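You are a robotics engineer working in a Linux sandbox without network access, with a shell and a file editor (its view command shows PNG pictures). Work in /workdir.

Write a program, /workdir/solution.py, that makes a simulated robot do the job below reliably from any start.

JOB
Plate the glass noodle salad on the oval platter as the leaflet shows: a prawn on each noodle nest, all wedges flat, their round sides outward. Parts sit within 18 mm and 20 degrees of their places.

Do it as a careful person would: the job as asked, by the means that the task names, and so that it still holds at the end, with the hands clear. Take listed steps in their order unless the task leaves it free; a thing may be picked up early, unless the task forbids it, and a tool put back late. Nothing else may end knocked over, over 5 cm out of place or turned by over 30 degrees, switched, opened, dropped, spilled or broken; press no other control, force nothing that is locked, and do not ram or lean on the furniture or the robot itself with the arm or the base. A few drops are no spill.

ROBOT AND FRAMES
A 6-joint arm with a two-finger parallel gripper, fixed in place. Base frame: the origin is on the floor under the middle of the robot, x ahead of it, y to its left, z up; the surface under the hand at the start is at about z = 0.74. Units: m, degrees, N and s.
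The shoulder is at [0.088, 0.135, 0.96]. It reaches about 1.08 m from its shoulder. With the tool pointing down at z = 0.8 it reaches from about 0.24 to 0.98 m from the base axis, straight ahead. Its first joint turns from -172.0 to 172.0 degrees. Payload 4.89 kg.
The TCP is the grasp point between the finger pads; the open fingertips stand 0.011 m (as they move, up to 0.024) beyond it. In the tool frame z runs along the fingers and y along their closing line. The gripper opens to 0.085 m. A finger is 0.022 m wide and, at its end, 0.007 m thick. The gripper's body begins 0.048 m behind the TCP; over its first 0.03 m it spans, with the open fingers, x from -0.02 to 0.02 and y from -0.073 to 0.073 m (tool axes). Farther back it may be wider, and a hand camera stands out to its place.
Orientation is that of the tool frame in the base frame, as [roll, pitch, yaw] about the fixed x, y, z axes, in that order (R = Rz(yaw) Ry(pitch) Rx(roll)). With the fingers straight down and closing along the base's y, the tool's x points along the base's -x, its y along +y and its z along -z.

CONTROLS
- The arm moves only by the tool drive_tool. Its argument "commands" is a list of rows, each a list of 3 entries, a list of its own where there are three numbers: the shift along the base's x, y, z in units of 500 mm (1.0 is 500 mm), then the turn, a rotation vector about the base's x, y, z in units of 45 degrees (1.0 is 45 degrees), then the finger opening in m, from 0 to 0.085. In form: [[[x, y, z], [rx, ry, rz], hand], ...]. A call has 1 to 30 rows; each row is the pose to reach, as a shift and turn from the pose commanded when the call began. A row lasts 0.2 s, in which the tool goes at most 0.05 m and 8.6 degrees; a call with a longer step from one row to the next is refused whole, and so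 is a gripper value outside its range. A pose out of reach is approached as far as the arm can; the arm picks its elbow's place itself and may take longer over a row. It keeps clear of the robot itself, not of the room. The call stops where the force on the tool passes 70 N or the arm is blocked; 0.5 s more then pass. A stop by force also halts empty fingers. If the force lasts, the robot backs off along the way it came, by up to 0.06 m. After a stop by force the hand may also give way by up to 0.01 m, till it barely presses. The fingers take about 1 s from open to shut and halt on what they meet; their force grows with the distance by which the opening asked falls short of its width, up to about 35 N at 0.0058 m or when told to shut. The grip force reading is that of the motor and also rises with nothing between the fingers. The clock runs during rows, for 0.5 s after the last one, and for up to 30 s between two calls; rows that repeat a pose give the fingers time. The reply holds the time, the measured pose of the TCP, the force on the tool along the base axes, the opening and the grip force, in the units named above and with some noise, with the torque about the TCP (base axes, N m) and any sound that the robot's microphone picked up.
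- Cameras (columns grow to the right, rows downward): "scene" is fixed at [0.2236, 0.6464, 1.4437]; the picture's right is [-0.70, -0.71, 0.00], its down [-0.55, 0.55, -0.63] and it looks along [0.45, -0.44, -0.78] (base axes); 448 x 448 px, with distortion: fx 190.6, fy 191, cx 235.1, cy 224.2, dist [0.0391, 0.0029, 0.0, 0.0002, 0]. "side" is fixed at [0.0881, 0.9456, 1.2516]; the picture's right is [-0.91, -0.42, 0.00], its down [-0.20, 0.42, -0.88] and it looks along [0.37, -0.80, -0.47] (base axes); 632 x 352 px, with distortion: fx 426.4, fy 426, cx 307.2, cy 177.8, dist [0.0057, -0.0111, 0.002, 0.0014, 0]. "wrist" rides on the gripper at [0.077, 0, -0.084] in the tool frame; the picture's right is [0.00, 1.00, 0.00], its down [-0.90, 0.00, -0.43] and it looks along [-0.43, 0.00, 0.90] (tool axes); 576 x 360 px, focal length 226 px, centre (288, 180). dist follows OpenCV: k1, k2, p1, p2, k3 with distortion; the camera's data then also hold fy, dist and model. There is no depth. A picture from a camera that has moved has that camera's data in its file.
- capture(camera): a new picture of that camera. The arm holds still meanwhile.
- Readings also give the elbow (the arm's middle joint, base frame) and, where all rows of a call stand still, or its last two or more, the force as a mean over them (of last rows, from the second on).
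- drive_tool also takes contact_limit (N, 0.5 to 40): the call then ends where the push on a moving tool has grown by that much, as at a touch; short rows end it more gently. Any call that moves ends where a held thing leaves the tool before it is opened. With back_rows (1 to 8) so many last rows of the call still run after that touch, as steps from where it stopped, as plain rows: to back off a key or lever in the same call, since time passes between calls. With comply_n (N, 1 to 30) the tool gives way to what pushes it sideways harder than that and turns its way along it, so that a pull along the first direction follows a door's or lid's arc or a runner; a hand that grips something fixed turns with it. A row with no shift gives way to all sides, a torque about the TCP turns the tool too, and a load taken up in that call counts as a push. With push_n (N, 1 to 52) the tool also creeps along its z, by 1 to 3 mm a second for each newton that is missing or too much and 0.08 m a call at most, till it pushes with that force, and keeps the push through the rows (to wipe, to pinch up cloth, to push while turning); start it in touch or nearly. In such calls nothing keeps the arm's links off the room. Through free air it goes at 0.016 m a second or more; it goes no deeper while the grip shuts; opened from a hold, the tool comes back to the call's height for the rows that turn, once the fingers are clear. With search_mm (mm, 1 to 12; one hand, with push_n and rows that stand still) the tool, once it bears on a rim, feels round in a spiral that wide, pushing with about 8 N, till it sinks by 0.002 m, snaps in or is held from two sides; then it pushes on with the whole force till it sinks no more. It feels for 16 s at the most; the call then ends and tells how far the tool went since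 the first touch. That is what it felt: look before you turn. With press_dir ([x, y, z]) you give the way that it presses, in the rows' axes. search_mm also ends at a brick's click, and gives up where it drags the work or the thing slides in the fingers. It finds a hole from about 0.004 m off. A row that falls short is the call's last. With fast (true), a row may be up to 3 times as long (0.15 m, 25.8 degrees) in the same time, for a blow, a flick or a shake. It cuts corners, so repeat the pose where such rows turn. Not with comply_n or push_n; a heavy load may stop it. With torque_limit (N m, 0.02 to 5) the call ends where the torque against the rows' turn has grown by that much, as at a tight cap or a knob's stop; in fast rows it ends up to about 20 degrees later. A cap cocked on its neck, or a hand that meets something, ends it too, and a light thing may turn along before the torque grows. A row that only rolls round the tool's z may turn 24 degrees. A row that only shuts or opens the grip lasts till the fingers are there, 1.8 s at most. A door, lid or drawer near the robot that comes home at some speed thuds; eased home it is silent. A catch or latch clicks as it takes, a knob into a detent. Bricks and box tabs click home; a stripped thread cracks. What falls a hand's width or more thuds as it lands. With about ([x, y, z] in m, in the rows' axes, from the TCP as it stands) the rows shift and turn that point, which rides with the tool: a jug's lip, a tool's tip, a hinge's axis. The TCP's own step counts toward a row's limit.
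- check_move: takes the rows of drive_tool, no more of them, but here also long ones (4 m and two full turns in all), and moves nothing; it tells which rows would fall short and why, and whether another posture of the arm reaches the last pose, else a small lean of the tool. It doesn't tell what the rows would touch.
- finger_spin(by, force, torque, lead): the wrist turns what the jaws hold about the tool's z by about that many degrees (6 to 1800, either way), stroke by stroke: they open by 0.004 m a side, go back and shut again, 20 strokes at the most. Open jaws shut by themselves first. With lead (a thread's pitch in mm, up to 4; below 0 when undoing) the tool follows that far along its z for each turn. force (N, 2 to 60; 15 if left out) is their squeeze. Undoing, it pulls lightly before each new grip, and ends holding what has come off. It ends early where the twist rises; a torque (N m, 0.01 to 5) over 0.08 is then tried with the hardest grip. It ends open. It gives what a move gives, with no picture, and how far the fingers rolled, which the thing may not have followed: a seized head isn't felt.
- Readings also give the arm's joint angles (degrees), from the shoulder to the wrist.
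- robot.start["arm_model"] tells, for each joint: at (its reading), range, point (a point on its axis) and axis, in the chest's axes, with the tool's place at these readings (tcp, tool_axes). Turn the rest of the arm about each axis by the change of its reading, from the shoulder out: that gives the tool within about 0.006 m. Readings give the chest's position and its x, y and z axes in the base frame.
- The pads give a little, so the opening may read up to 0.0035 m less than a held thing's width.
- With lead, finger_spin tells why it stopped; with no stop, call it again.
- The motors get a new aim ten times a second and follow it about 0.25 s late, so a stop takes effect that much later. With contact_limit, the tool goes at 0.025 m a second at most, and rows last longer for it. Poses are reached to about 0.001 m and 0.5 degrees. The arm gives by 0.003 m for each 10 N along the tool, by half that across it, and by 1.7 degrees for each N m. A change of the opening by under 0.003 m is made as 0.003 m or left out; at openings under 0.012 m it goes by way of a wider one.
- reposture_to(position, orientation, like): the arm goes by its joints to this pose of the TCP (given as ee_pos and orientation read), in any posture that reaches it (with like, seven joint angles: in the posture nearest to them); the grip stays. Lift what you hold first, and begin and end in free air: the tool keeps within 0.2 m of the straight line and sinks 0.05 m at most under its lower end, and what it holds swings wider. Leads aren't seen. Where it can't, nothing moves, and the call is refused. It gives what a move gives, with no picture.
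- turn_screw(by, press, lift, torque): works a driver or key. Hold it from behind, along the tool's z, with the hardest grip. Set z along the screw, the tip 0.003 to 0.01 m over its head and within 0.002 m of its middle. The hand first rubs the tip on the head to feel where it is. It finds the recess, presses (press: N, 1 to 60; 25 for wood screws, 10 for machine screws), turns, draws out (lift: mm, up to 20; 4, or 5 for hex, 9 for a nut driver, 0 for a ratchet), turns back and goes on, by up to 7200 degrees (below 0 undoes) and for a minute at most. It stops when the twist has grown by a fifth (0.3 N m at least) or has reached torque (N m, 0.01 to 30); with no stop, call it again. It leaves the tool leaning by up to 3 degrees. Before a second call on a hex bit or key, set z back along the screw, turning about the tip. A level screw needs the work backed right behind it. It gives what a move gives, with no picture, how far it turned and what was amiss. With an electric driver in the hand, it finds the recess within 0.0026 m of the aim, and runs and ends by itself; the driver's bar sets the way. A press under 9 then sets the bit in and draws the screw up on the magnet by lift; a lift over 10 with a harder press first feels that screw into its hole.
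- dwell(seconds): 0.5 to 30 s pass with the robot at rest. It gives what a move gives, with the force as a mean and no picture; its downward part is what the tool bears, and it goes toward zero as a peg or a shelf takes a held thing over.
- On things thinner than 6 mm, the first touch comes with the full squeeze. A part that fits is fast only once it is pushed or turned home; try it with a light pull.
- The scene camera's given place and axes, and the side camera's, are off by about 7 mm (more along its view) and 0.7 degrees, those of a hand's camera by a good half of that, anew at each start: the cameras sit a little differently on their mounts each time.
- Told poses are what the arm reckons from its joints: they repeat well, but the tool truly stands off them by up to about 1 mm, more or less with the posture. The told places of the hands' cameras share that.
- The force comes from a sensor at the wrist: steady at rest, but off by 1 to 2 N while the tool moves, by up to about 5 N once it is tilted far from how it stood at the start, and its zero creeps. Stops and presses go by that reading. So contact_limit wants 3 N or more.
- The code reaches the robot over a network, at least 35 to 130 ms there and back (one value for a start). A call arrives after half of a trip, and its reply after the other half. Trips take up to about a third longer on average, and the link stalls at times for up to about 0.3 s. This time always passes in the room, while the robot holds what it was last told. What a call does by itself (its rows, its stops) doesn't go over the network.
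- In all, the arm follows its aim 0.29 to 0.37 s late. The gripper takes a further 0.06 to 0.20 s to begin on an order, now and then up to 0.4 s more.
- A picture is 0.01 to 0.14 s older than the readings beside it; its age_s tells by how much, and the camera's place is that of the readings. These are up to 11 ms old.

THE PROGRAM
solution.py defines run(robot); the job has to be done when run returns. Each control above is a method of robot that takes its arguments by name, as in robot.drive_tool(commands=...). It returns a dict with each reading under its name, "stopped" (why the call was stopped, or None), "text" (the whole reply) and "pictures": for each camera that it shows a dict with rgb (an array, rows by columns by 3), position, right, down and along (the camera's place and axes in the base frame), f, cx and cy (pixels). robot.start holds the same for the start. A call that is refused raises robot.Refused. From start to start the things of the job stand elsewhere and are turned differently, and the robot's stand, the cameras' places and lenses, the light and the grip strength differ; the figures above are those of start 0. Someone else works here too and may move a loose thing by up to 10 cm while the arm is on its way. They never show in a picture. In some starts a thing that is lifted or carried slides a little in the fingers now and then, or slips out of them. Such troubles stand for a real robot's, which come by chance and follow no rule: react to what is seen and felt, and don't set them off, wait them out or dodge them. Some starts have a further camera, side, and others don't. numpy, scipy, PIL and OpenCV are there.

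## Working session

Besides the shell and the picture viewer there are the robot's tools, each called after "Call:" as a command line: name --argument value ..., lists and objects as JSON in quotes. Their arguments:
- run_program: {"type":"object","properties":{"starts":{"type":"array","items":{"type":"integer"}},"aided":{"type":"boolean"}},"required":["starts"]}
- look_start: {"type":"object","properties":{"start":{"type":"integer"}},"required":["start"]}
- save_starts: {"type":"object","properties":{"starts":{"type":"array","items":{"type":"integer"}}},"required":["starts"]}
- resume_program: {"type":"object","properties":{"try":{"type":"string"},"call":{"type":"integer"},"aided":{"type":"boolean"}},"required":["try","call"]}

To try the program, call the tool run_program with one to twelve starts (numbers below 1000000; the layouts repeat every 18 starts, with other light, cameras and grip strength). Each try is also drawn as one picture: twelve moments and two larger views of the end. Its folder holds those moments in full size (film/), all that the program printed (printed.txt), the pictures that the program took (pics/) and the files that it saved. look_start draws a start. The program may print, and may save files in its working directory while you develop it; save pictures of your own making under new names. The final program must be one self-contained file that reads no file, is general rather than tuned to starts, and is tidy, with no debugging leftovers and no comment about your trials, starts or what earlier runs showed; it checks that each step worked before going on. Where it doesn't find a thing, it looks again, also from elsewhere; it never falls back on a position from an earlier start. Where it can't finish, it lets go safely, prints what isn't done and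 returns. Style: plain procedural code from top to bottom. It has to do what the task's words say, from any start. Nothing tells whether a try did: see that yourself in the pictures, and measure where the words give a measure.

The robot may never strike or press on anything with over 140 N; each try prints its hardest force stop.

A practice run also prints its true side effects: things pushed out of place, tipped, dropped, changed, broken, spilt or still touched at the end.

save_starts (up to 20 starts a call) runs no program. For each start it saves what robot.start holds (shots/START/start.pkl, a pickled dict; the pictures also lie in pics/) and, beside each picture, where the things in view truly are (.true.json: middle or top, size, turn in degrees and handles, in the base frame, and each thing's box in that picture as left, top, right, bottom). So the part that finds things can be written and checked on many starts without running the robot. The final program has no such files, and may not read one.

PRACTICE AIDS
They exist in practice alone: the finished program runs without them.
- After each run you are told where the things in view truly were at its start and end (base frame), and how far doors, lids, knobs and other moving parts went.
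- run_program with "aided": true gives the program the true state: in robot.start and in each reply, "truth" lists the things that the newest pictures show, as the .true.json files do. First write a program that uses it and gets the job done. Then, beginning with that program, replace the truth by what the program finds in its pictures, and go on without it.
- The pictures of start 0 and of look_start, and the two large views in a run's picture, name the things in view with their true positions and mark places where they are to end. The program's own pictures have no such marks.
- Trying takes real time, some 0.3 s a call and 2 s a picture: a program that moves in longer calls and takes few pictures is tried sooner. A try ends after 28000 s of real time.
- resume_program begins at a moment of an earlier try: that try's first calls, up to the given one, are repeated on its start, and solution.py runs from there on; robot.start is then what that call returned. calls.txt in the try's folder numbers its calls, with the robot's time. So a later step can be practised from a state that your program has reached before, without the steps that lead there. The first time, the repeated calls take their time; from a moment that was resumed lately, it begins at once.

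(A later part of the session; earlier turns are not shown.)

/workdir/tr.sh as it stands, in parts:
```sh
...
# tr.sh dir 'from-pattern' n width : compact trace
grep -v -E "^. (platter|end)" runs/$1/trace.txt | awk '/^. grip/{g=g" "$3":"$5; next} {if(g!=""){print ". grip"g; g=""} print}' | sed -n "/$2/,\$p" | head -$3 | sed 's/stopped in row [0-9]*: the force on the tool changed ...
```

```bash
cd /workdir && sed -n '117,290p' runs/017_start7/trace.txt | grep -v -E "^. (platter|down|short|grip)" | sed 's/stopped in row [0-9]*: the force on the tool changed[^[]*/TOUCH /; s/ entry.*lean/ lean/; s/ | nest.*//' | cut -c1-150
```

```text
. step ('prawn', -0.058, 0.0, 0) 1 506.3
. look19 prawn[664, -353, 747] y-81 t0 s1.43 err[0, -1, 0],1,t0
. plan prawn cost 2.2 width 0.0398 lean 0 rel [-0.0005, 0.0006, 0.0178] goal [0.4948, -0.374, 0.7475] STAGE
. held prawn None f0.4 true [-1.3, -1.2, -1.1] y-1 t0
. held prawn None f0.4 true [-1.4, -0.8, -1.5] y-1 t0
. placed [0.2838, -0.2114, 0.0467] None [0.3, 0.5, 0.6] 0.9
. look20 prawn[496, -374, 747] y-90 t0 s1.34 err[0, -1, 0],1,t0
. step ('prawn', -0.058, 0.0, 0) 2 555.2
. look21 prawn[496, -374, 747] y-90 t0 s1.47 err[0, -1, 0],1,t0
. plan prawn cost 2.2 width 0.0398 lean 0 rel [-0.0005, 0.0006, 0.0178] goal [0.5851, -0.1941, 0.7575] STAGE
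. held prawn None f0.7 true [-0.7, -1.5, 0.7] y-1 t0
. DROP prawn [0.573, -0.2193, 0.8306] [0.3444, 0.0237, 0.0846]
. held prawn 0.05 f0.0 []
. placed [0.3, -0.4, 0.0859] None [0.5, 0.0, 0.9] 0.1
The prawn did not get to its place.
. look22 lime[565, -285, 756] y-106 t0 s1.53 err[0, 0, 0],1,t0 | prawn[535, -286, 757] y-73 t0 s0.83 err[-3, 1, -6],21,t25
. look23 prawn[538, -288, 762] y-98 t25 s1.52 err[0, -1, -1],-4,t25 | lime[566, -286, 756] y-102 t0 s1.25 err[1, -1, 0],5,t0
. step ('prawn', -0.058, 0.0, 0) 3 613.2
. look24 prawn[538, -287, 763] y-94 t28 s1.81 err[0, 0, 0],-0,t25 | lime[566, -285, 756] y-107 t0 s1.01 err[1, 0, 0],-0,t0
. plan prawn cost 3.8 width 0.0392 lean 28 rel [-0.0022, -0.0039, 0.0178] goal [0.5851, -0.1941, 0.7575] STAGE
. held prawn None f1.4 true [1.0, 2.3, -0.4] y0 t24
. held prawn None f1.0 true [1.1, 2.0, -0.3] y-0 t4
. placed [-0.2483, 0.0137, 0.383] None [0.8, -0.1, 1.2] 1.2
. look25 prawn[585, -192, 757] y-87 t0 s1.57 err[1, -1, 0],3,t0
. step ('prawn', -0.058, 0.0, 0) 4 694.8
. look26 prawn[585, -192, 757] y-88 t0 s1.66 err[1, -1, 0],2,t0
. plan prawn cost 2.2 width 0.0398 lean 0 rel [-0.0005, 0.0006, 0.0178] goal [0.51, -0.224, 0.7575] STAGE
. held prawn None f1.1 true [1.1, 0.9, 0.3] y-2 t0
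. held prawn None f1.3 true [1.2, 0.8, 0.1] y-2 t0
. placed [0.2962, -0.0925, -0.1] None [0.7, 1.0, 1.1] 1.2
. look27 prawn[512, -224, 757] y-92 t0 s1.57 err[1, -1, 0],0,t0
. step ('prawn', -0.058, 0.0, 0) 5 748.4
. look28 prawn[512, -224, 757] y-92 t0 s1.68 err[1, -1, 0],-0,t0
. plan prawn cost 2.3 width 0.0398 lean 0 rel [-0.0005, 0.0006, 0.0178] goal [0.5251, -0.149, 0.7575] STAGE
. held prawn None f1.6 true [0.6, 0.6, 0.9] y0 t0
. held prawn None f1.3 true [1.1, 0.8, 0.6] y-0 t1
. placed [0.4024, 0.1263, 0.1] None [0.0, 0.1, 0.9] 1.2
. look29 prawn[527, -149, 757] y-89 t0 s1.62 err[1, -1, 0],1,t0
. step ('prawn', -0.058, 0.0, 0) 6 804.8
. look30 prawn[527, -149, 757] y-89 t0 s1.63 err[1, -1, 0],1,t0
. plan prawn cost 2.2 width 0.0398 lean 0 rel [-0.0005, 0.0006, 0.0178] goal [0.645, -0.2391, 0.7575] STAGE
. held prawn None f0.9 true [1.0, 0.5, 0.6] y-1 t0
. held prawn None f0.5 true [1.6, 1.0, 0.4] y-1 t0
. placed [-0.285, -0.1236, 0.2] None [0.1, 0.0, 1.2] 0.3
. look31 prawn[646, -239, 757] y-91 t0 s1.70 err[0, -1, 0],1,t0
. step ('prawn', -0.058, 0.0, 0) 7 854.4
. look32 prawn[646, -239, 757] y-90 t0 s1.59 err[0, -1, 0],2,t0
. plan prawn cost 2.2 width 0.0398 lean 0 rel [-0.0005, 0.0006, 0.0178] goal [0.5698, -0.3741, 0.7475] STAGE
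. held prawn None f1.0 true [0.7, 0.1, 0.2] y-2 t0
. held prawn None f0.7 true [1.2, 1.5, 0.8] y-2 t0
. placed [-0.3162, 0.6824, 0.6] None [0.2, 0.1, 1.1] 0.6
. look33 prawn[571, -373, 747] y-89 t0 s1.50 err[0, -1, 0],2,t0
. step ('prawn', -0.058, 0.0, 0) 8 899.0
. look34 prawn[571, -373, 747] y-90 t0 s1.50 err[0, -1, 0],1,t0
. plan prawn cost 2.2 width 0.0398 lean 0 rel [-0.0005, 0.0006, 0.0178] goal [0.4198, -0.3739, 0.7475] STAGE
. held prawn None f0.7 true [1.6, 1.2, -0.0] y-1 t0
. held prawn None f0.8 true [1.6, 1.4, 0.4] y-1 t0
. placed [-0.5163, -0.3052, -0.5] None [0.2, 0.0, 0.8] 0.6
. look35 prawn[421, -373, 747] y-89 t0 s1.50 err[1, -1, 0],2,t0
. step ('prawn', -0.058, 0.0, 0) 9 956.6
. look36 prawn[421, -373, 747] y-89 t0 s1.52 err[1, -1, 0],2,t0 | onion[400, -296, 757] y-90 t0 s0.71
. plan prawn cost 2.2 width 0.0398 lean 0 rel [-0.0005, 0.0006, 0.0178] goal [0.4948, -0.374, 0.7475] STAGE
. held prawn None f0.6 true [0.9, 1.1, -0.1] y-2 t0
. held prawn None f0.4 true [0.7, 1.0, 0.3] y-2 t0
. placed [-0.0162, -0.5114, -0.4] None [0.3, 0.4, 0.9] 0.1
. look37 prawn[496, -375, 747] y-90 t0 s1.50 err[0, -1, 0],2,t0
. step ('prawn', -0.058, 0.0, 0) 10 1010.9
. look38 prawn[496, -374, 747] y-90 t0 s1.47 err[0, 0, 0],2,t0
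. plan prawn cost 2.9 width 0.0398 lean 0 rel [0.0011, 0.0015, 0.0178] goal [0.5851, -0.1941, 0.7575] STAGE
. held prawn None f1.2 true [0.7, 1.8, 0.4] y-1 t0
. DROP prawn [0.5488, -0.2721, 0.8309] [0.3986, 0.0029, 0.0849]
. held prawn 0.02 f0.1 []
. placed [0.7, -0.2, -0.099] None [0.1, -0.1, 0.6] 0.0
The prawn did not get to its place.
. look39 
. look40 lime[567, -286, 757] y-107 t0 s1.52 err[2, -1, 1],-0,t0 | prawn[519, -336, 751] y-88 t15 s1.35 err[1, -2, -1],2,t20
. step ('prawn', -0.058, 0.0, 0) 11 1074.8
. look41 prawn[519, -335, 752] y-90 t19 s1.38 err[1, -1, 0],-0,t20 | lime[566, -286, 756] y-107 t0 s1.57 err[1, -1, 0],0,t0
. plan prawn cost 2.2 width 0.0398 lean 19 rel [-0.0005, 0.0006, 0.0178] goal [0.5851, -0.1941, 0.7575] STAGE
. held prawn None f1.5 true [0.4, 0.7, 0.4] y-1 t20
. held prawn None f1.0 true [0.6, 0.2, 0.2] y-1 t2
. placed [-0.2399, 0.0832, -0.568] None [0.4, 0.2, 0.5] 1.3
. look42 prawn[586, -194, 757] y-91 t0 s1.67 err[1, -1, 0],0,t0
. step ('prawn', -0.058, 0.0, 0) 12 1135.3
. look43 prawn[586, -194, 757] y-89 t0 s1.60 err[1, -1, 0],2,t0
. plan prawn cost 2.2 width 0.0398 lean 0 rel [-0.0005, 0.0006, 0.0178] goal [0.51, -0.224, 0.7575] STAGE
. held prawn None f1.5 true [1.4, 0.3, 0.6] y-2 t0
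. held prawn None f1.2 true [0.9, 0.5, -0.0] y-1 t1
. placed [-0.0038, 0.0075, 0.4] None [0.5, 0.3, 0.7] 1.3
. look44 prawn[512, -223, 757] y-92 t0 s1.68 err[1, -1, 0],0,t0
. step ('onion', -0.078, 0.056, 0) 1 1189.0
. look45 onion[687, 448, 757] y123 t0 s1.72 err[3, -1, 1],1,t0
. plan onion cost 1.3 width 0.0210 lean 0 rel [0.0005, -0.0001, 0.0198] goal [0.6324, 0.2002, 0.753] 
```

```bash
cd /workdir && sed -n '6,117p' runs/017_start7/trace.txt | grep -v -E "^. (platter|down|short|grip|held)" | sed 's/stopped in row [0-9]*: the force on the tool changed[^[]*/TOUCH /; s/ entry.*lean/ lean/' | cut -c1-330; cat rl.py
```

```text
. step ('nest', -0.058, 0.0, 0) 1 63.7
. look0 nest[664, -103, 763] y0 t0 s1.91 err[0, -1, 0],-0,t0
. plan nest cost 1.7 width 0.0520 lean 0 rel [-0.0, 0.0, 0.0126] goal [0.5752, 0.1838, 0.7595] 
. DROP nest [0.5913, 0.1316, 0.8316] [-0.007, 0.0194, 0.0856]
. placed [0.3, -0.1, -0.3418] None [0.3, 0.0, 1.0] 0.1
The nest did not get to its place.
. look1 lime[503, 178, 753] y8 t0 s0.89
. look2 nest[609, 77, 759] y0 t0 s2.04 err[1, 1, 0],-0,t0
. step ('nest', -0.058, 0.0, 0) 2 140.7
. look3 nest[611, 76, 759] y0 t0 s1.73 err[3, 0, 0],-0,t0
. plan nest cost 1.7 width 0.0520 lean 0 rel [-0.0, 0.0, 0.0126] goal [0.5752, 0.1838, 0.7595] 
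. placed [-0.1994, -0.224, -0.1] None [0.1, 0.4, 0.5] 1.1
. look4 nest[574, 185, 762] y-8 t3 s2.21 err[2, 0, 3],-0,t0
. step ('nest', 0.0, 0.0, 0) 1 184.9
. look5 nest[540, -130, 763] y0 t0 s1.67 err[0, 0, 0],0,t0
. plan nest cost 1.7 width 0.0520 lean 0 rel [-0.0, 0.0, 0.0126] goal [0.5715, 0.1259, 0.7595] 
. placed [0.5232, -0.4436, -0.2] None [0.5, 0.0, 0.3] 1.0
. look6 nest[572, 127, 759] y0 t0 s1.40 err[1, 1, 0],0,t0 | nest[573, 182, 759] y0 t0 s2.13 err[1, -3, 0],-0,t0
. step ('nest', 0.058, 0.0, 0) 1 234.2
. look7 nest[657, -273, 763] y0 t0 s1.84 err[1, 0, 0],0,t0 | prawn[664, -353, 747] y-79 t0 s1.42 err[0, -1, 0],3,t0
. plan nest cost 1.7 width 0.0518 lean 0 rel [-0.0, -0.0, 0.0127] goal [0.5678, 0.0681, 0.7595] 
. placed [0.5458, -0.2632, 0.0] None [0.3, 0.2, 0.5] 0.9
. look8 nest[567, 67, 759] y0 t0 s1.61 err[1, 0, 0],0,t0 | nest[573, 127, 759] y0 t0 s1.94 err[2, 1, 0],0,t0
. step ('prawn', 0.058, 0.0, 80) 1 275.9
. look9 prawn[376, -31, 747] y99 t0 s1.34 err[1, 0, 0],1,t0
. plan prawn cost 2.1 width 0.0398 lean 0 rel [-0.0005, 0.0006, 0.0178] goal [0.5674, 0.0678, 0.779] 
. placed [0.4869, -0.1389, 0.0533] None [0.4, 0.1, 0.8] 0.0
. look10 prawn[568, 68, 779] y-14 t0 s1.73 err[2, -1, 0],1,t0 | nest[573, 126, 759] y0 t0 s1.53 err[2, 0, 0],0,t0 | lime[495, 66, 753] y147 t0 s0.85
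. step ('prawn', 0.0, 0.0, 40) 1 327.5
. look11 prawn[494, -216, 757] y-66 t0 s1.64 err[1, -1, 0],1,t0
. plan prawn cost 2.1 width 0.0398 lean 0 rel [-0.0005, 0.0006, 0.0178] goal [0.5723, 0.1259, 0.779] 
. DROP prawn [0.5464, 0.0128, 0.8308] [0.1145, -0.0177, 0.0848]
. placed [-0.4, -0.6, 0.1357] None [0.3, 0.4, 0.4] 0.1
The prawn did not get to its place.
. look12 nest[573, 126, 759] y0 t0 s1.63 err[2, 0, 0],0,t0 | prawn[568, 68, 779] y-16 t0 s1.65 err[2, -1, 0],-1,t0 | nest[575, 185, 759] y0 t0 s2.21 err[3, 0, 0],-0,t0
. look13 prawn[568, 68, 779] y-14 t0 s1.56 err[2, -1, 0],1,t0 | nest[571, 125, 759] y0 t0 s1.82 err[0, -1, 0],0,t0
. look14 prawn[523, -78, 753] y27 t22F s1.45 err[1, 0, 0],1,t157 | nest[565, 65, 759] y0 t0 s0.82 err[-1, -2, 0],0,t0
. step ('prawn', 0.0, 0.0, 40) 2 386.4
. look15 prawn[522, -78, 753] y30 t23F s1.25 err[0, 0, 0],4,t157
. plan prawn cost 9.8 width 0.0396 lean 31 rel [-0.0111, -0.0068, 0.0183] goal [0.6001, -0.1491, 0.7697] STAGE
. placed [-0.3629, -0.2299, -0.1376] None [1.6, 1.8, -0.3] 0.7
. look16 prawn[609, -132, 757] y-80 t0 s1.64 err[0, -1, 0],0,t0
. step ('prawn', 0.0, 0.0, 40) 3 453.6
. look17 prawn[609, -132, 757] y-80 t0 s1.65 err[0, -1, 0],0,t0
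. plan prawn cost 2.1 width 0.0398 lean 0 rel [-0.0005, 0.0006, 0.0178] goal [0.5723, 0.1259, 0.779] 
. placed [0.3494, -0.8364, -0.7467] None [0.4, 0.7, 1.2] 0.5
. look18 prawn[573, 126, 779] y-53 t0 s1.58 err[1, 0, 0],1,t0 | nest[572, 184, 759] y0 t0 s1.91 err[0, -1, 0],-0,t0 | prawn[567, 68, 779] y-16 t0 s1.44 err[1, -1, 0],-1,t0
. step ('prawn', -0.058, 0.0, 0) 1 506.3
from off import *
import glob
def load_run(n):
    d=glob.glob(f'runs/{n:03d}_*')[0] if isinstance(n,int) else n
    L=pickle.load(open(d+'/log.pkl','rb')); w=SimpleNamespace(**L['survey']); return w,L['looks']
def dv(w,pics): return [develop(make_view(p,w.mount),w.white) for p in pics]
def refind(w,look,radius=.072):
    point,pics,T,w.platter=look; V=dv(w,pics); steps=np.arange(-radius-.03,radius+.03,.002)
    return V,find_parts(w,V,point,radius)
```

```bash
cd /workdir && grep -n -E "DROP|not |Looking|step \(" runs/017_start3/trace.txt | awk -F: '{printf "%s:%s; ", $1, $2} END{print ""}' | sed "s/. step //g; s/The //g" | cut -c1-3000
```

```text
6:('nest', -0.058, 0.0, 0) 1 66.9; 13:. DROP nest [0.3985, -0.0405, 0.8308] [-0.0402, -0.0813, 0.0853]; 16:nest did not get to its place.; 19:('nest', -0.058, 0.0, 0) 2 136.2; 30:('nest', 0.0, 0.0, 0) 1 172.7; 37:. DROP nest [0.471, -0.0283, 0.831] [0.0264, -0.0502, 0.0854]; 40:nest did not get to its place.; 43:('nest', 0.0, 0.0, 0) 2 214.2; 52:nest did not come up.; 54:('nest', 0.0, 0.0, 0) 3 266.3; 69:('nest', 0.058, 0.0, 0) 1 319.6; 82:('prawn', 0.058, 0.0, 80) 1 364.6; 97:('prawn', 0.0, 0.0, 40) 1 421.1; 108:. DROP prawn [0.4371, -0.0326, 0.8309] [-0.0051, -0.0634, 0.0853]; 111:prawn did not get to its place.; 116:('prawn', 0.0, 0.0, 40) 2 504.6; 129:. DROP prawn [0.4898, -0.1359, 0.834] [0.0732, -0.1488, 0.0884]; 132:prawn did not get to its place.;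 136:('prawn', 0.0, 0.0, 40) 3 596.2; 141:prawn did not come up.; 143:('prawn', 0.0, 0.0, 40) 4 623.2; 146:('prawn', 0.0, 0.0, 40) 5 632.6; 160:('prawn', -0.058, 0.0, 0) 1 694.2; 176:('prawn', -0.058, 0.0, 0) 2 769.3; 191:('onion', -0.078, 0.056, 0) 1 821.9; 203:('onion', -0.026, 0.06, 0) 1 866.7; 211:. DROP onion [0.4553, 0.1806, 0.8323] [-0.0445, 0.147, 0.0867]; 214:onion did not get to its place.; 219:('onion', -0.026, 0.06, 0) 2 961.5; 230:('onion', 0.026, 0.06, 0) 1 1017.5; 242:('onion', 0.078, 0.056, 0) 1 1060.6; 243:Looking for another onion.; 266:. DROP onion [0.4959, 0.1618, 0.832] [-0.0004, 0.1397, 0.0864]; 269:onion did not get to its place.; 273:('onion', 0.078, 0.056, 0) 2 1561.9; 280:. DROP onion [0.5117, 0.1378, 0.8324] [0.0212, 0.1208, 0.0868]; 285:onion did not get to its place.; 290:('onion', 0.078, 0.056, 0) 3 1667.0; 301:('tomato', -0.078, -0.056, 180) 1 1702.1; 312:('tomato', -0.026, -0.06, 180) 1 1739.7; 325:('tomato', 0.026, -0.06, 180) 1 1788.0; 337:('tomato', 0.078, -0.056, 180) 1 1833.9; 345:. DROP tomato [0.5303, 0.0082, 0.8319] [0.0737, 0.0009, 0.0863]; 348:tomato did not get to its place.; 351:('tomato', 0.078, -0.056, 180) 2 1901.7; 364:tomato did not come up.; 366:('tomato', 0.078, -0.056, 180) 3 1966.3; 379:tomato did not come up.; 381:('tomato', 0.078, -0.056, 180) 4 2028.7; 384:('tomato', 0.078, -0.056, 180) 5 2032.9; 396:tomato did not come up.; 398:('tomato', 0.078, -0.056, 180) 6 2088.0; 411:tomato did not come up.; 413:('tomato', 0.078, -0.056, 180) 7 2150.1; 424:('tomato', 0.078, -0.056, 180) 8 2193.5; 427:('tomato', 0.078, -0.056, 180) 9 2199.4; 441:tomato did not come up.; 443:('tomato', 0.078, -0.056, 180) 10 2265.9; 456:tomato did not come up.; 458:('tomato', 0.078, -0.056, 180) 11 2331.3; 461:('tomato', 0.078, -0.056, 180) 12 2337.5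; 474:tomato did not come up.; 476:('lime', 0.118, 0.022, -90) 1 2401.4; 483:. DROP lime [0.5114, -0.1994, 0.8326] [0.1109, -0.2042, 0.087]; 486:lime did not get to its place.; 492:('lime', 0.118, 0.022, -90) 2 2528.4; 503:('lime', 0.118, -0.022, -90) 1 2564.4; 511:. DROP lime [0.5667, -0.0261, 0.8323] [0.118, -0.0224, 0.0867]; 514:lime did not get to its place.; 520:('lime', 0.118, -0.022, -90) 2 2656.7; 522:lime is not wher
```

```bash
cd /workdir && sed -n '337,475p' runs/017_start3/trace.txt | grep -v -E "^. (platter|short)" | awk '/^. grip/{g=g" "$5; next} {if(g!=""){print ". grip"g; g=""} print}' | sed 's/stopped in row [0-9]*: the force on the tool changed[^[]*/TOUCH /; s/ entry.*lean/ lean/' | cut -c1-200 | head -62; grep -n -E "not |step \(" runs/017_start3/trace.txt | awk -F: '$1>520{printf "%s:%s; ", $1, $2} END{print ""}' | sed "s/. step //g; s/The //g" | cut -c1-1500
```

```text
. step ('tomato', 0.078, -0.056, 180) 1 1833.9
. look77 tomato[604, 443, 756] y110 t0 s1.83 err[0, 1, 0],1,t0
. plan tomato cost 2.8 width 0.0250 lean 0 rel [0.0005, -0.0001, 0.0197] goal [0.5211, -0.0501, 0.7526] 
. down None [-0.0959, 0.3671, 0.1] [0.7, -0.1, 0.2]
. grip [0.0] [0.0] [1.1]
. held tomato None f1.0 true [-1.7, 0.5, -0.8] y-0 t0
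. DROP tomato [0.5303, 0.0082, 0.8319] [0.0737, 0.0009, 0.0863]
. held tomato 0.69 f0.1 []
. placed [0.6, -0.2, 0.5217] None [0.2, -0.4, 0.1] 0.0
The tomato did not get to its place.
. look78 tomato[467, -37, 752] y166 t0 s2.00 err[0, 0, 0],1,t0 | prawn[514, 12, 779] y63 t0 s1.53 err[-1, 1, 0],0,t0 | nest[515, 14, 759] y0 t0 s0.92 err[-1, 4, 0],0,t0 | nest[464, 22, 759] y0 t0 s1.0
. look79 onion[546, 46, 752] y-2 t0 s1.59 err[0, 1, 0],0,t0 | tomato[543, 82, 753] y156 t4 s1.52 err[-1, 0, 1],0,t0 | prawn[515, 12, 779] y62 t0 s1.65 err[0, 1, 0],-1,t0 | onion[500, 79, 752] y-15 t0 
. step ('tomato', 0.078, -0.056, 180) 2 1901.7
. look80 tomato[543, 82, 753] y156 t3 s1.48 err[-1, 0, 1],0,t0 | onion[546, 47, 752] y-2 t0 s1.55 err[0, 2, 0],0,t0 | onion[499, 78, 752] y-15 t0 s1.66 err[-1, 0, 0],1,t0
. plan tomato cost 14.0 width 0.0460 lean 3 rel [0.0, -0.0072, 0.0259] goal [0.523, -0.0524, 0.7526] 
. down None [-0.1231, -0.5885, -0.2781] [1.7, -0.5, 0.1]
. grip [0.0] [0.1] [0.0] [0.2] [0.3] [0.3] [0.3] [0.4] [0.3]
The tomato did not come up.
. look81 tomato[544, 82, 754] y153 t7 s1.26 err[0, 1, 2],-2,t0 | onion[546, 46, 752] y-2 t0 s1.47 err[0, 1, 0],0,t0 | onion[499, 78, 752] y-15 t0 s1.60 err[-1, 0, 0],1,t0 | prawn[515, 12, 779] y63 t0 
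. step ('tomato', 0.078, -0.056, 180) 3 1966.3
. look82 tomato[544, 82, 753] y154 t5 s1.46 err[0, 1, 1],-1,t0 | onion[546, 46, 752] y-2 t0 s1.68 err[0, 1, 0],0,t0 | onion[499, 78, 752] y-15 t0 s1.67 err[-1, 0, 0],1,t0 | prawn[515, 11, 779] y65 t0 
. plan tomato cost 17.6 width 0.0460 lean 5 rel [0.0, -0.0032, 0.0259] goal [0.523, -0.0524, 0.7526] 
. down None [-0.4633, -0.2389, 0.0373] [1.3, -0.3, 0.2]
. grip [0.1] [0.1] [0.1] [0.1] [0.1] [0.1] [0.1] [0.1] [0.1]
The tomato did not come up.
. look83 tomato[544, 82, 754] y154 t5 s1.39 err[0, 1, 2],0,t0 | onion[546, 46, 752] y-2 t0 s1.65 err[0, 1, 0],0,t0 | onion[499, 78, 752] y-15 t0 s1.65 err[-1, 0, 0],1,t0 | prawn[515, 12, 779] y62 t0 s
. step ('tomato', 0.078, -0.056, 180) 4 2028.7
. look84 tomato[544, 81, 753] y154 t4 s1.61 err[0, 0, 1],-0,t0 | onion[546, 46, 752] y-2 t0 s1.61 err[0, 1, 0],0,t0 | onion[500, 78, 752] y-15 t0 s1.63 err[0, 0, 0],1,t0 | prawn[515, 12, 779] y63 t0 s
. no plan
. step ('tomato', 0.078, -0.056, 180) 5 2032.9
. look85 tomato[544, 82, 753] y154 t2 s1.43 err[0, 1, 1],-0,t0 | onion[546, 47, 752] y-2 t0 s1.71 err[0, 2, 0],0,t0 | onion[499, 78, 752] y-15 t0 s1.71 err[-1, 0, 0],1,t0 | prawn[515, 12, 779] y64 t0 
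. plan tomato cost 14.0 width 0.0460 lean 2 rel [0.0, -0.0072, 0.0259] goal [0.523, -0.0524, 0.7526] 
. down None [-0.4632, 0.4343, -0.2001] [1.6, -0.8, 0.0]
. grip [0.1] [0.1] [0.0] [0.2] [0.9] [0.5]
. held tomato 0.41 f0.0 []
. placed [0.5, -0.2, 0.2652] None [0.7, -0.2, 0.2] 0.1
The tomato did not come up.
. look86 tomato[544, 81, 753] y154 t1 s1.36 err[-1, 0, 1],1,t0 | onion[546, 47, 752] y-2 t0 s1.62 err[0, 2, 0],0,t0 | onion[499, 78, 752] y-15 t0 s1.64 err[-1, 0, 0],1,t0 | prawn[515, 12, 779] y63 t0 
. step ('tomato', 0.078, -0.056, 180) 6 2088.0
. look87 tomato[544, 81, 753] y153 t4 s1.44 err[-1, 0, 1],-0,t0 | onion[546, 47, 752] y-2 t0 s1.63 err[0, 2, 0],0,t0 | onion[499, 78, 752] y-15 t0 s1.68 err[-1, 0, 0],1,t0 | prawn[515, 12, 779] y63 t0
. plan tomato cost 17.6 width 0.0460 lean 4 rel [0.0, -0.0032, 0.0259] goal [0.523, -0.0524, 0.7526] 
. down None [-0.1613, -0.1934, 0.174] [1.2, 0.5, 0.3]
. grip [0.1] [0.1] [0.0] [0.0] [0.1] [0.1] [0.1] [0.1] [0.1]
The tomato did not come up.
. look88 tomato[545, 80, 753] y153 t2 s1.44 err[0, 0, 1],-0,t0 | onion[546, 46, 752] y-2 t0 s1.69 err[0, 1, 0],0,t0 | onion[499, 78, 752] y-15 t0 s1.71 err[-1, 0, 0],1,t0 | prawn[515, 11, 779] y64 t0 
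. step ('tomato', 0.078, -0.056, 180) 7 2150.1
. look89 onion[499, 79, 752] y-15 t0 s1.61 err[-1, 1, 0],1,t0 | tomato[544, 81, 754] y154 t5 s1.53 err[-1, 1, 2],1,t0 | onion[449, 93, 752] y-15 t0 s1.72 err[-1, 1, 0],1,t0 | onion[546, 47, 752] y-2 t
. plan onion cost 1.4 width 0.0210 lean 0 rel [0.0005, -0.0001, 0.0198] goal [0.566, 0.1718, 0.7466] STAGE
. down None [0.121, -0.2436, -0.464] [1.1, -0.1, 0.3]
. grip [0.1] [0.0] [1.1]
. held onion None f1.3 true [-1.0, -0.3, -0.8] y-0 t0
. held onion None f0.9 true [-0.6, -0.4, -0.8] y0 t0
. placed [-0.1947, 0.0242, 0.1] None [1.6, 0.7, 0.4] 1.6
. look90 onion[566, 173, 746] y0 t0 s1.71 err[-1, 1, 0],0,t0
. step ('tomato', 0.078, -0.056, 180) 8 2193.5
. look91 tomato[545, 81, 754] y153 t2 s1.70 err[0, 1, 2],-0,t0 | onion[546, 46, 752] y-2 t0 s1.72 err[0, 1, 0],0,t0 | prawn[516, 12, 779] y58 t0 s1.63 err[1, 1, 0],-5,t0
. no plan
. step ('tomato', 0.078, -0.056, 180) 9 2199.4
. look92 tomato[545, 80, 754] y154 t3 s1.46 err[0, 0, 2],1,t0 | onion[546, 47, 752] y-2 t0 s1.61 err[0, 2, 0],0,t0 | prawn[515, 12, 779] y64 t0 s1.69 err[0, 1, 0],1,t0 | prawn[515, 9, 753] y125 t0 s0.
. plan tomato cost 14.0 width 0.0460 lean 3 rel [0.0, -0.0072, 0.0259] goal [0.523, -0.0524, 0.7526] 
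. down None [-0.1628, 0.1913, 0.1853] [0.6, -0.2, 0.5]
. grip [0.1] [0.3] [0.1] [0.2] [0.0] [0.3] [0.6] [0.5]
522:lime is not where it seemed to be.; 524:('lime', 0.118, -0.022, -90) 3 2682.9; 526:lime is not where it seemed to be.; 528:('lime', 0.118, -0.022, -90) 4 2710.9; 530:lime is not where it seemed to be.; 532:('lime', 0.118, -0.022, -90) 5 2731.4; 545:lime did not come up.; 547:('lime', 0.118, -0.022, -90) 6 2808.2; 549:lime is not where it seemed to be.; 551:('lime', 0.118, -0.022, -90) 7 2824.4; 561:('lime', 0.118, -0.022, -90) 8 2874.9; 575:('lime', 0.118, -0.022, -90) 9 2933.1; 586:('bowl', -0.115, 0.0, 0) 1 2970.0; 603:('onion', 0.026, 0.06, 0) 2 3037.4; 619:tomato did not come up.; 621:('onion', 0.026, 0.06, 0) 3 3109.2; 624:('onion', 0.026, 0.06, 0) 4 3115.9; 636:('onion', 0.078, 0.056, 0) 4 3158.3; 649:tomato did not come up.; 651:('onion', 0.078, 0.056, 0) 5 3224.1; 666:tomato did not come up.; 668:('onion', 0.078, 0.056, 0) 6 3298.7; 671:('onion', 0.078, 0.056, 0) 7 3305.5; 684:tomato did not come up.; 686:('onion', 0.078, 0.056, 0) 8 3372.5; 699:tomato did not come up.; 701:('onion', 0.078, 0.056, 0) 9 3437.5; 704:('onion', 0.078, 0.056, 0) 10 3444.4; 717:tomato did not come up.; 719:('onion', 0.078, 0.056, 0) 11 3510.0; 732:tomato did not come up.; 734:('onion', 0.078, 0.056, 0) 12 3575.3; 
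```

View /workdir/runs/017_start3/film.png

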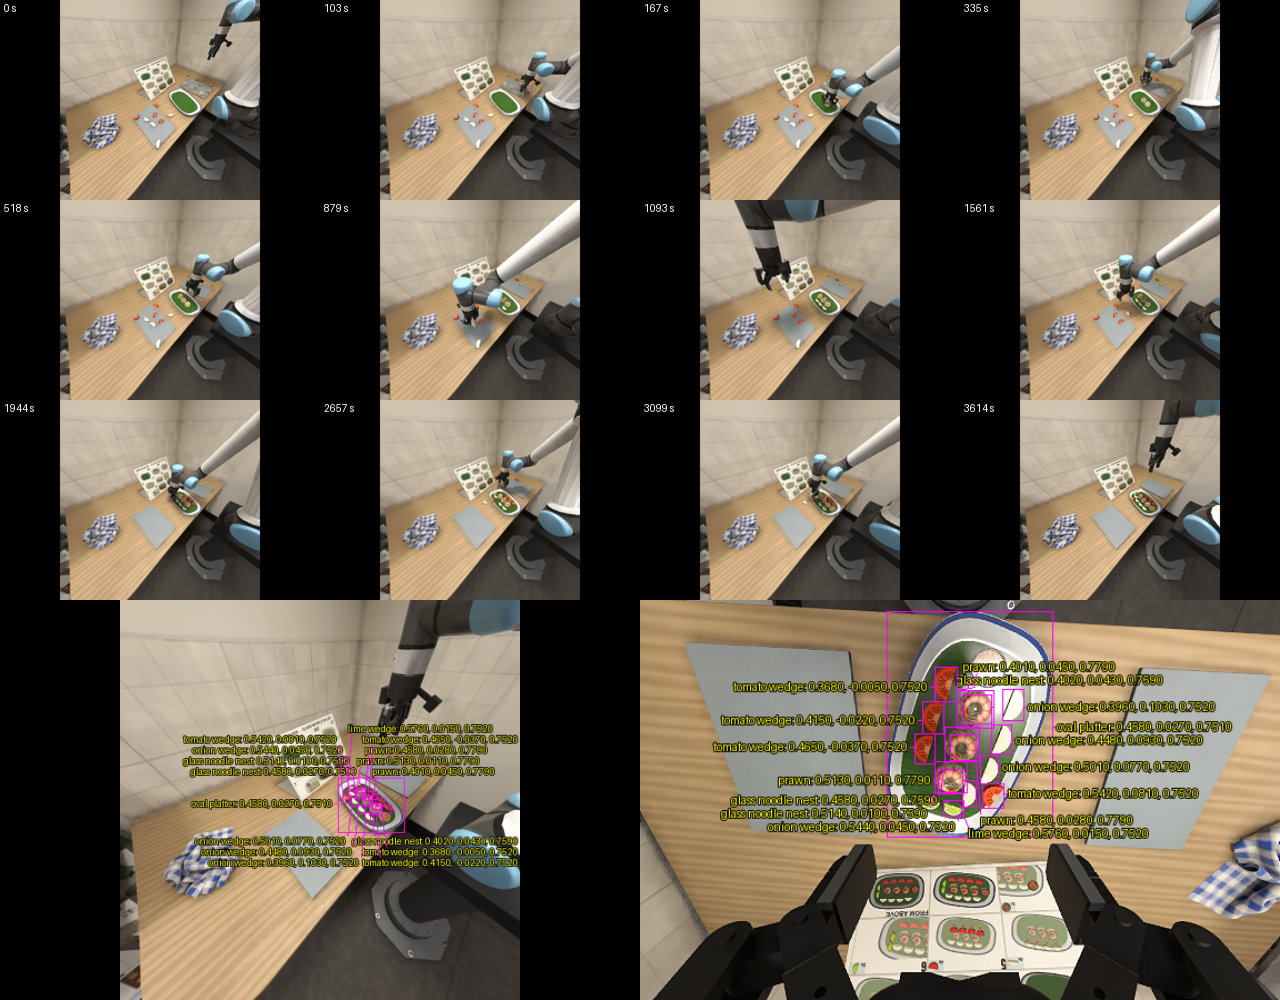

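```bash
cd /workdir && f(){ sed -n "$1p" runs/017_start3/trace.txt | grep -v -E "^. (platter|short|down)" | awk '/^. grip/{g=g" "$5; next} {if(g!=""){print ". grip"g; g=""} print}' | sed 's/stopped in row [0-9]*: the force on the tool changed[^[]*/TOUCH /; s/ entry.*lean/ lean/' | cut -c1-$2; }; sed -n 5p runs/017_start3/trace.txt | cut -c1-100; sed -n 4p runs/017_start3/trace.txt | tr '|' '\n' | grep onion; f 203,260 190; echo; f 511,575 210
```

```text
. table [-0.1258, -0.1733, 0.627, -0.604, 0.8049] boards ['[0.1885, 0.308]', '[0.3063, 0.2308]'] lea
 onion[533, 404, 756] y15 t0 s1.26 err[-1, 1, 0],1,t0 
 onion[467, 389, 756] y-168 t0 s1.24 err[-1, 1, 0],1,t0 
 onion[435, 236, 746] y75 t0 s1.15 err[0, 1, 0],-0,t0 
. step ('onion', -0.026, 0.06, 0) 1 866.7
. look36 onion[468, 389, 756] y-168 t0 s1.76 err[0, 1, 0],1,t0 | tomato[452, 331, 756] y-106 t0 s1.91 err[0, 1, 0],1,t0 | onion[533, 404, 756] y15 t0 s2.02 err[-1, 1, 0],1,t0
. plan onion cost 1.3 width 0.0210 lean 0 rel [0.0005, -0.0001, 0.0198] goal [0.45, 0.0918, 0.7526] 
. grip [0.1] [0.7] [1.7]
. held onion None f1.8 true [0.6, 0.5, 0.0] y-0 t0
. DROP onion [0.4553, 0.1806, 0.8323] [-0.0445, 0.147, 0.0867]
. held onion 0.28 f0.0 []
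. placed [-0.5, -0.2, -0.2228] None [0.5, 0.6, -0.1] 0.1
The onion did not get to its place.
. look37 onion[397, 103, 752] y-15 t0 s1.66 err[-1, 1, 0],0,t0 | prawn[460, 27, 779] y22 t0 s1.73 err[0, 0, 0],-2,t0 | prawn[403, 44, 779] y-17 t0 s1.74 err[0, 1, 0],-1,t0 | lime[364, 91, 75
. look38 onion[448, 211, 746] y66 t0 s1.79 err[-1, 1, 0],1,t0 | nest[399, 108, 759] y0 t0 s0.93
. look39 tomato[451, 330, 756] y-107 t0 s1.82 err[-1, 0, 0],0,t0 | tomato[527, 331, 756] y-73 t0 s1.82 err[-1, 1, 0],0,t0 | onion[449, 211, 746] y66 t0 s1.82 err[0, 1, 0],1,t0
. look40 tomato[452, 331, 756] y-107 t0 s1.72 err[0, 1, 0],0,t0 | onion[533, 404, 756] y15 t0 s1.84 err[-1, 1, 0],1,t0 | tomato[527, 331, 756] y-72 t0 s1.82 err[-1, 1, 0],1,t0
. step ('onion', -0.026, 0.06, 0) 2 961.5
. look41 onion[448, 211, 746] y66 t0 s1.75 err[-1, 1, 0],1,t0
. plan onion cost 1.3 width 0.0210 lean 0 rel [0.0005, -0.0001, 0.0198] goal [0.45, 0.0918, 0.7526] 
. grip [0.1] [1.2]
. held onion None f0.8 true [0.5, -0.3, -1.1] y0 t0
. held onion None f1.0 true [0.4, 0.2, -0.5] y0 t1
. placed [-0.1512, 0.163, -0.4] None [0.6, 0.1, 0.5] 1.2
. look42 onion[449, 93, 752] y-15 t0 s1.63 err[-1, 1, 0],1,t0 | onion[397, 103, 752] y-15 t0 s1.65 err[-1, 1, 0],0,t0 | prawn[460, 27, 779] y20 t0 s1.64 err[0, 0, 0],-4,t0 | prawn[403, 44, 7
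. step ('onion', 0.026, 0.06, 0) 1 1017.5
. look43 onion[534, 404, 756] y14 t0 s1.66 err[0, 1, 0],0,t0 | tomato[528, 331, 756] y-73 t0 s1.62 err[0, 1, 0],0,t0
. plan onion cost 1.3 width 0.0210 lean 0 rel [0.0005, -0.0001, 0.0198] goal [0.5001, 0.0779, 0.7526] 
. grip [0.1] [0.8] [1.9]
. held onion None f2.2 true [0.2, -0.3, -0.3] y-0 t0
. held onion None f2.1 true [0.1, -0.1, 0.0] y-0 t1
. placed [0.2374, -0.2503, -0.2] None [0.9, 0.4, 0.3] 1.7
. look44 onion[499, 79, 752] y-15 t0 s1.53 err[-1, 1, 0],1,t0 | onion[449, 93, 752] y-15 t0 s1.72 err[-1, 1, 0],1,t0 | prawn[460, 27, 779] y17 t0 s1.57 err[0, 0, 0],-7,t0 | prawn[515, 12, 77
. step ('onion', 0.078, 0.056, 0) 1 1060.6
Looking for another onion.
. look45 onion[499, 78, 752] y-15 t0 s1.79 err[-1, 0, 0],1,t0 | prawn[515, 14, 753] y81 t0 s0.87 err[0, 3, -26],18,t0 | prawn[515, 12, 779] y65 t0 s1.60 err[0, 1, 0],2,t0 | prawn[460, 27, 77
. stock nest[403, 43, 759] y0 t0 s1.48 err[-1, 1, 0],0,t0 | nest[516, 10, 759] y0 t0 s1.86 err[0, 0, 0],0,t0 | prawn[515, 12, 779] y64 t0 s1.59 err[0, 1, 0],1,t0 | nest[459, 26, 759] y0 t0 s
. look46 prawn[402, 44, 779] y-17 t0 s1.62 err[-1, 1, 0],-1,t0 | prawn[408, 48, 753] y23 t0 s0.75 err[5, 5, -26],39,t0 | onion[396, 103, 752] y-15 t0 s1.76 err[-2, 1, 0],0,t0 | prawn[459, 28
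. look47 onion[397, 103, 752] y-15 t0 s1.45 err[-1, 1, 0],0,t0 | prawn[403, 44, 779] y-17 t0 s1.66 err[0, 1, 0],-1,t0 | onion[448, 93, 752] y-15 t0 s1.29 err[-2, 1, 0],1,t0 | onion[487, 83, 
. look48 onion[429, 16, 776] y107 t19 s0.71 | prawn[459, 27, 779] y26 t0 s1.70 err[-1, 0, 0],2,t0 | nest[404, 42, 759] y0 t0 s1.21 err[0, 0, 0],0,t0 | prawn[515, 12, 779] y62 t0 s1.58 err[0,
. look49 prawn[459, 28, 779] y23 t0 s1.39 err[-1, 1, 0],-1,t0 | prawn[402, 44, 779] y-15 t0 s1.50 err[-1, 1, 0],1,t0 | onion[500, 18, 758] y80 t69 s0.82 | onion[449, 93, 752] y-15 t0 s1.79 e
. look50 onion[499, 79, 752] y-15 t0 s1.48 err[-1, 1, 0],1,t0 | onion[449, 93, 752] y-15 t0 s1.44 err[-1, 1, 0],1,t0 | prawn[460, 27, 779] y22 t0 s1.69 err[0, 0, 0],-2,t0 | prawn[406, 40, 75
. look51 prawn[514, 12, 779] y65 t0 s1.49 err[-1, 1, 0],2,t0 | lime[486, -51, 752] y-102 t0 s0.75 | onion[472, -11, 752] y-143 t0 s0.80
. look52 prawn[458, 27, 779] y-66 t0 s1.06 err[-2, 0, 0],-90,t0 | prawn[515, 12, 779] y63 t0 s1.55 err[0, 1, 0],-0,t0 | prawn[525, 13, 753] y116 t0 s0.80 err[10, 2, -26],53,t0 | onion[402, 7
. look53 prawn[515, 12, 779] y63 t0 s1.80 err[0, 1, 0],0,t0 | lime[488, 33, 752] y45 t0 s0.86
. look54 
. look55 lime[473, -327, 756] y-118 t0 s1.59 err[0, 2, 0],1,t0
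. look56 prawn[401, 44, 779] y-11 t0 s1.54 err[-2, 1, 0],5,t0 | prawn[459, 28, 779] y28 t0 s1.46 err[-1, 1, 0],4,t0
. look57 onion[398, 103, 752] y-15 t0 s1.63 err[0, 1, 0],-0,t0 | onion[450, 93, 752] y-15 t0 s1.72 err[0, 1, 0],1,t0 | prawn[403, 44, 779] y-18 t0 s1.48 err[0, 1, 0],-2,t0 | onion[412, 43, 7
. look58 tomato[451, 332, 756] y-106 t0 s1.72 err[-1, 2, 0],1,t0 | onion[348, 442, 756] y-55 t0 s1.73 err[-1, 0, 0],-0,t0
. look59 onion[348, 443, 756] y-55 t0 s1.74 err[-1, 1, 0],-0,t0
. plan onion cost 1.3 width 0.0210 lean 0 rel [0.0005, -0.0001, 0.0198] goal [0.5491, 0.0602, 0.7526] 

. DROP lime [0.5667, -0.0261, 0.8323] [0.118, -0.0224, 0.0867]
. held lime 0.79 f0.1 []
. placed [0.5, -0.2, -0.0328] None [1.3, 0.4, -0.5] 0.1
The lime did not get to its place.
. look108 lime[578, 16, 752] y-106 t0 s1.84 err[-1, 0, 0],-1,t0 | prawn[515, 11, 779] y62 t0 s1.59 err[0, 0, 0],-1,t0 | onion[545, 46, 752] y-2 t0 s1.63 err[-1, 1, 0],-0,t0 | tomato[467, -37, 752] y166 t0 s1.77
. look109 lime[590, -102, 746] y-55 t0 s0.71
. look110 
. look111 lime[584, -98, 749] y120 t90 s0.88
. look112 lime[588, -101, 747] y-59 t18 s1.02
. step ('lime', 0.118, -0.022, -90) 2 2656.7
. look113 lime[588, -105, 752] y120 t87 s0.98
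The lime is not where it seemed to be.
. look114 lime[585, -99, 753] y119 t89 s1.39 | lime[578, 16, 752] y-104 t0 s1.65 err[-1, 0, 0],1,t0 | tomato[467, -38, 752] y166 t0 s1.71 err[0, -1, 0],1,t0
. step ('lime', 0.118, -0.022, -90) 3 2682.9
. look115 lime[589, -105, 749] y-62 t90 s0.71
The lime is not where it seemed to be.
. look116 lime[585, -99, 754] y120 t90 s1.32 | lime[578, 16, 752] y-105 t0 s1.76 err[-1, 0, 0],0,t0 | tomato[467, -38, 752] y165 t0 s1.73 err[0, -1, 0],0,t0
. step ('lime', 0.118, -0.022, -90) 4 2710.9
. look117 
The lime is not where it seemed to be.
. look118 lime[585, -99, 752] y-61 t90 s1.38 | lime[577, 17, 752] y-104 t0 s1.67 err[-2, 1, 0],1,t0 | tomato[467, -38, 752] y166 t0 s1.69 err[0, -1, 0],1,t0
. step ('lime', 0.118, -0.022, -90) 5 2731.4
. look119 lime[588, -105, 752] y119 t88 s1.05
. plan lime cost 10.9 width 0.0380 lean 2 rel [-0.0, 0.0, 0.0329] goal [0.5802, -0.1882, 0.7613] STAGE
. grip [0.0] [0.1] [0.0] [0.1] [0.1] [0.1] [0.1] [0.0] [0.1]
The lime did not come up.
. look120 lime[584, -97, 749] y-59 t90 s1.05
. step ('lime', 0.118, -0.022, -90) 6 2808.2
. look121 
The lime is not where it seemed to be.
. look122 lime[585, -99, 753] y120 t90 s1.32 | lime[577, 17, 752] y-104 t0 s1.67 err[-2, 1, 0],1,t0 | tomato[467, -37, 752] y166 t0 s1.71 err[0, 0, 0],1,t0
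. step ('lime', 0.118, -0.022, -90) 7 2824.4
. look123 lime[588, -97, 751] y-62 t80 s0.98
. plan lime cost 2.1 width 0.0130 lean 25 rel [0.0028, 0.0, 0.0173] goal [0.5802, -0.1882, 0.7691] STAGE
. grip [0.6] [1.7]
. held lime None f1.4 []
. held lime None f1.0 []
. placed [-0.425, 0.7061, 0.3489] None [1.6, 0.6, -0.5] 1.4
. look124 lime[579, -186, 759] y-60 t90 s1.37
. step ('lime', 0.118, -0.022, -90) 8 2874.9
. look125 lime[579, -185, 759] y-60 t90 s1.29
. plan lime cost 9.5 width 0.0380 lean 0 rel [0.0, -0.004, 0.0149] goal [0.5801, -0.2182, 0.7613] STAGE
. grip [0.0] [0.0] [0.0] [0.5] [0.0] [1.0]
. held lime None f1.1 []
. held lime None f1.0 []
. placed [0.0752, -0.1215, -0.0051] None [-0.2, 5.4, -2.3] 1.1
. look126 lime[582, -212, 756] y-29 t0 s1.64
. step ('lime', 0.118, -0.022, -90) 9 2933.1
```

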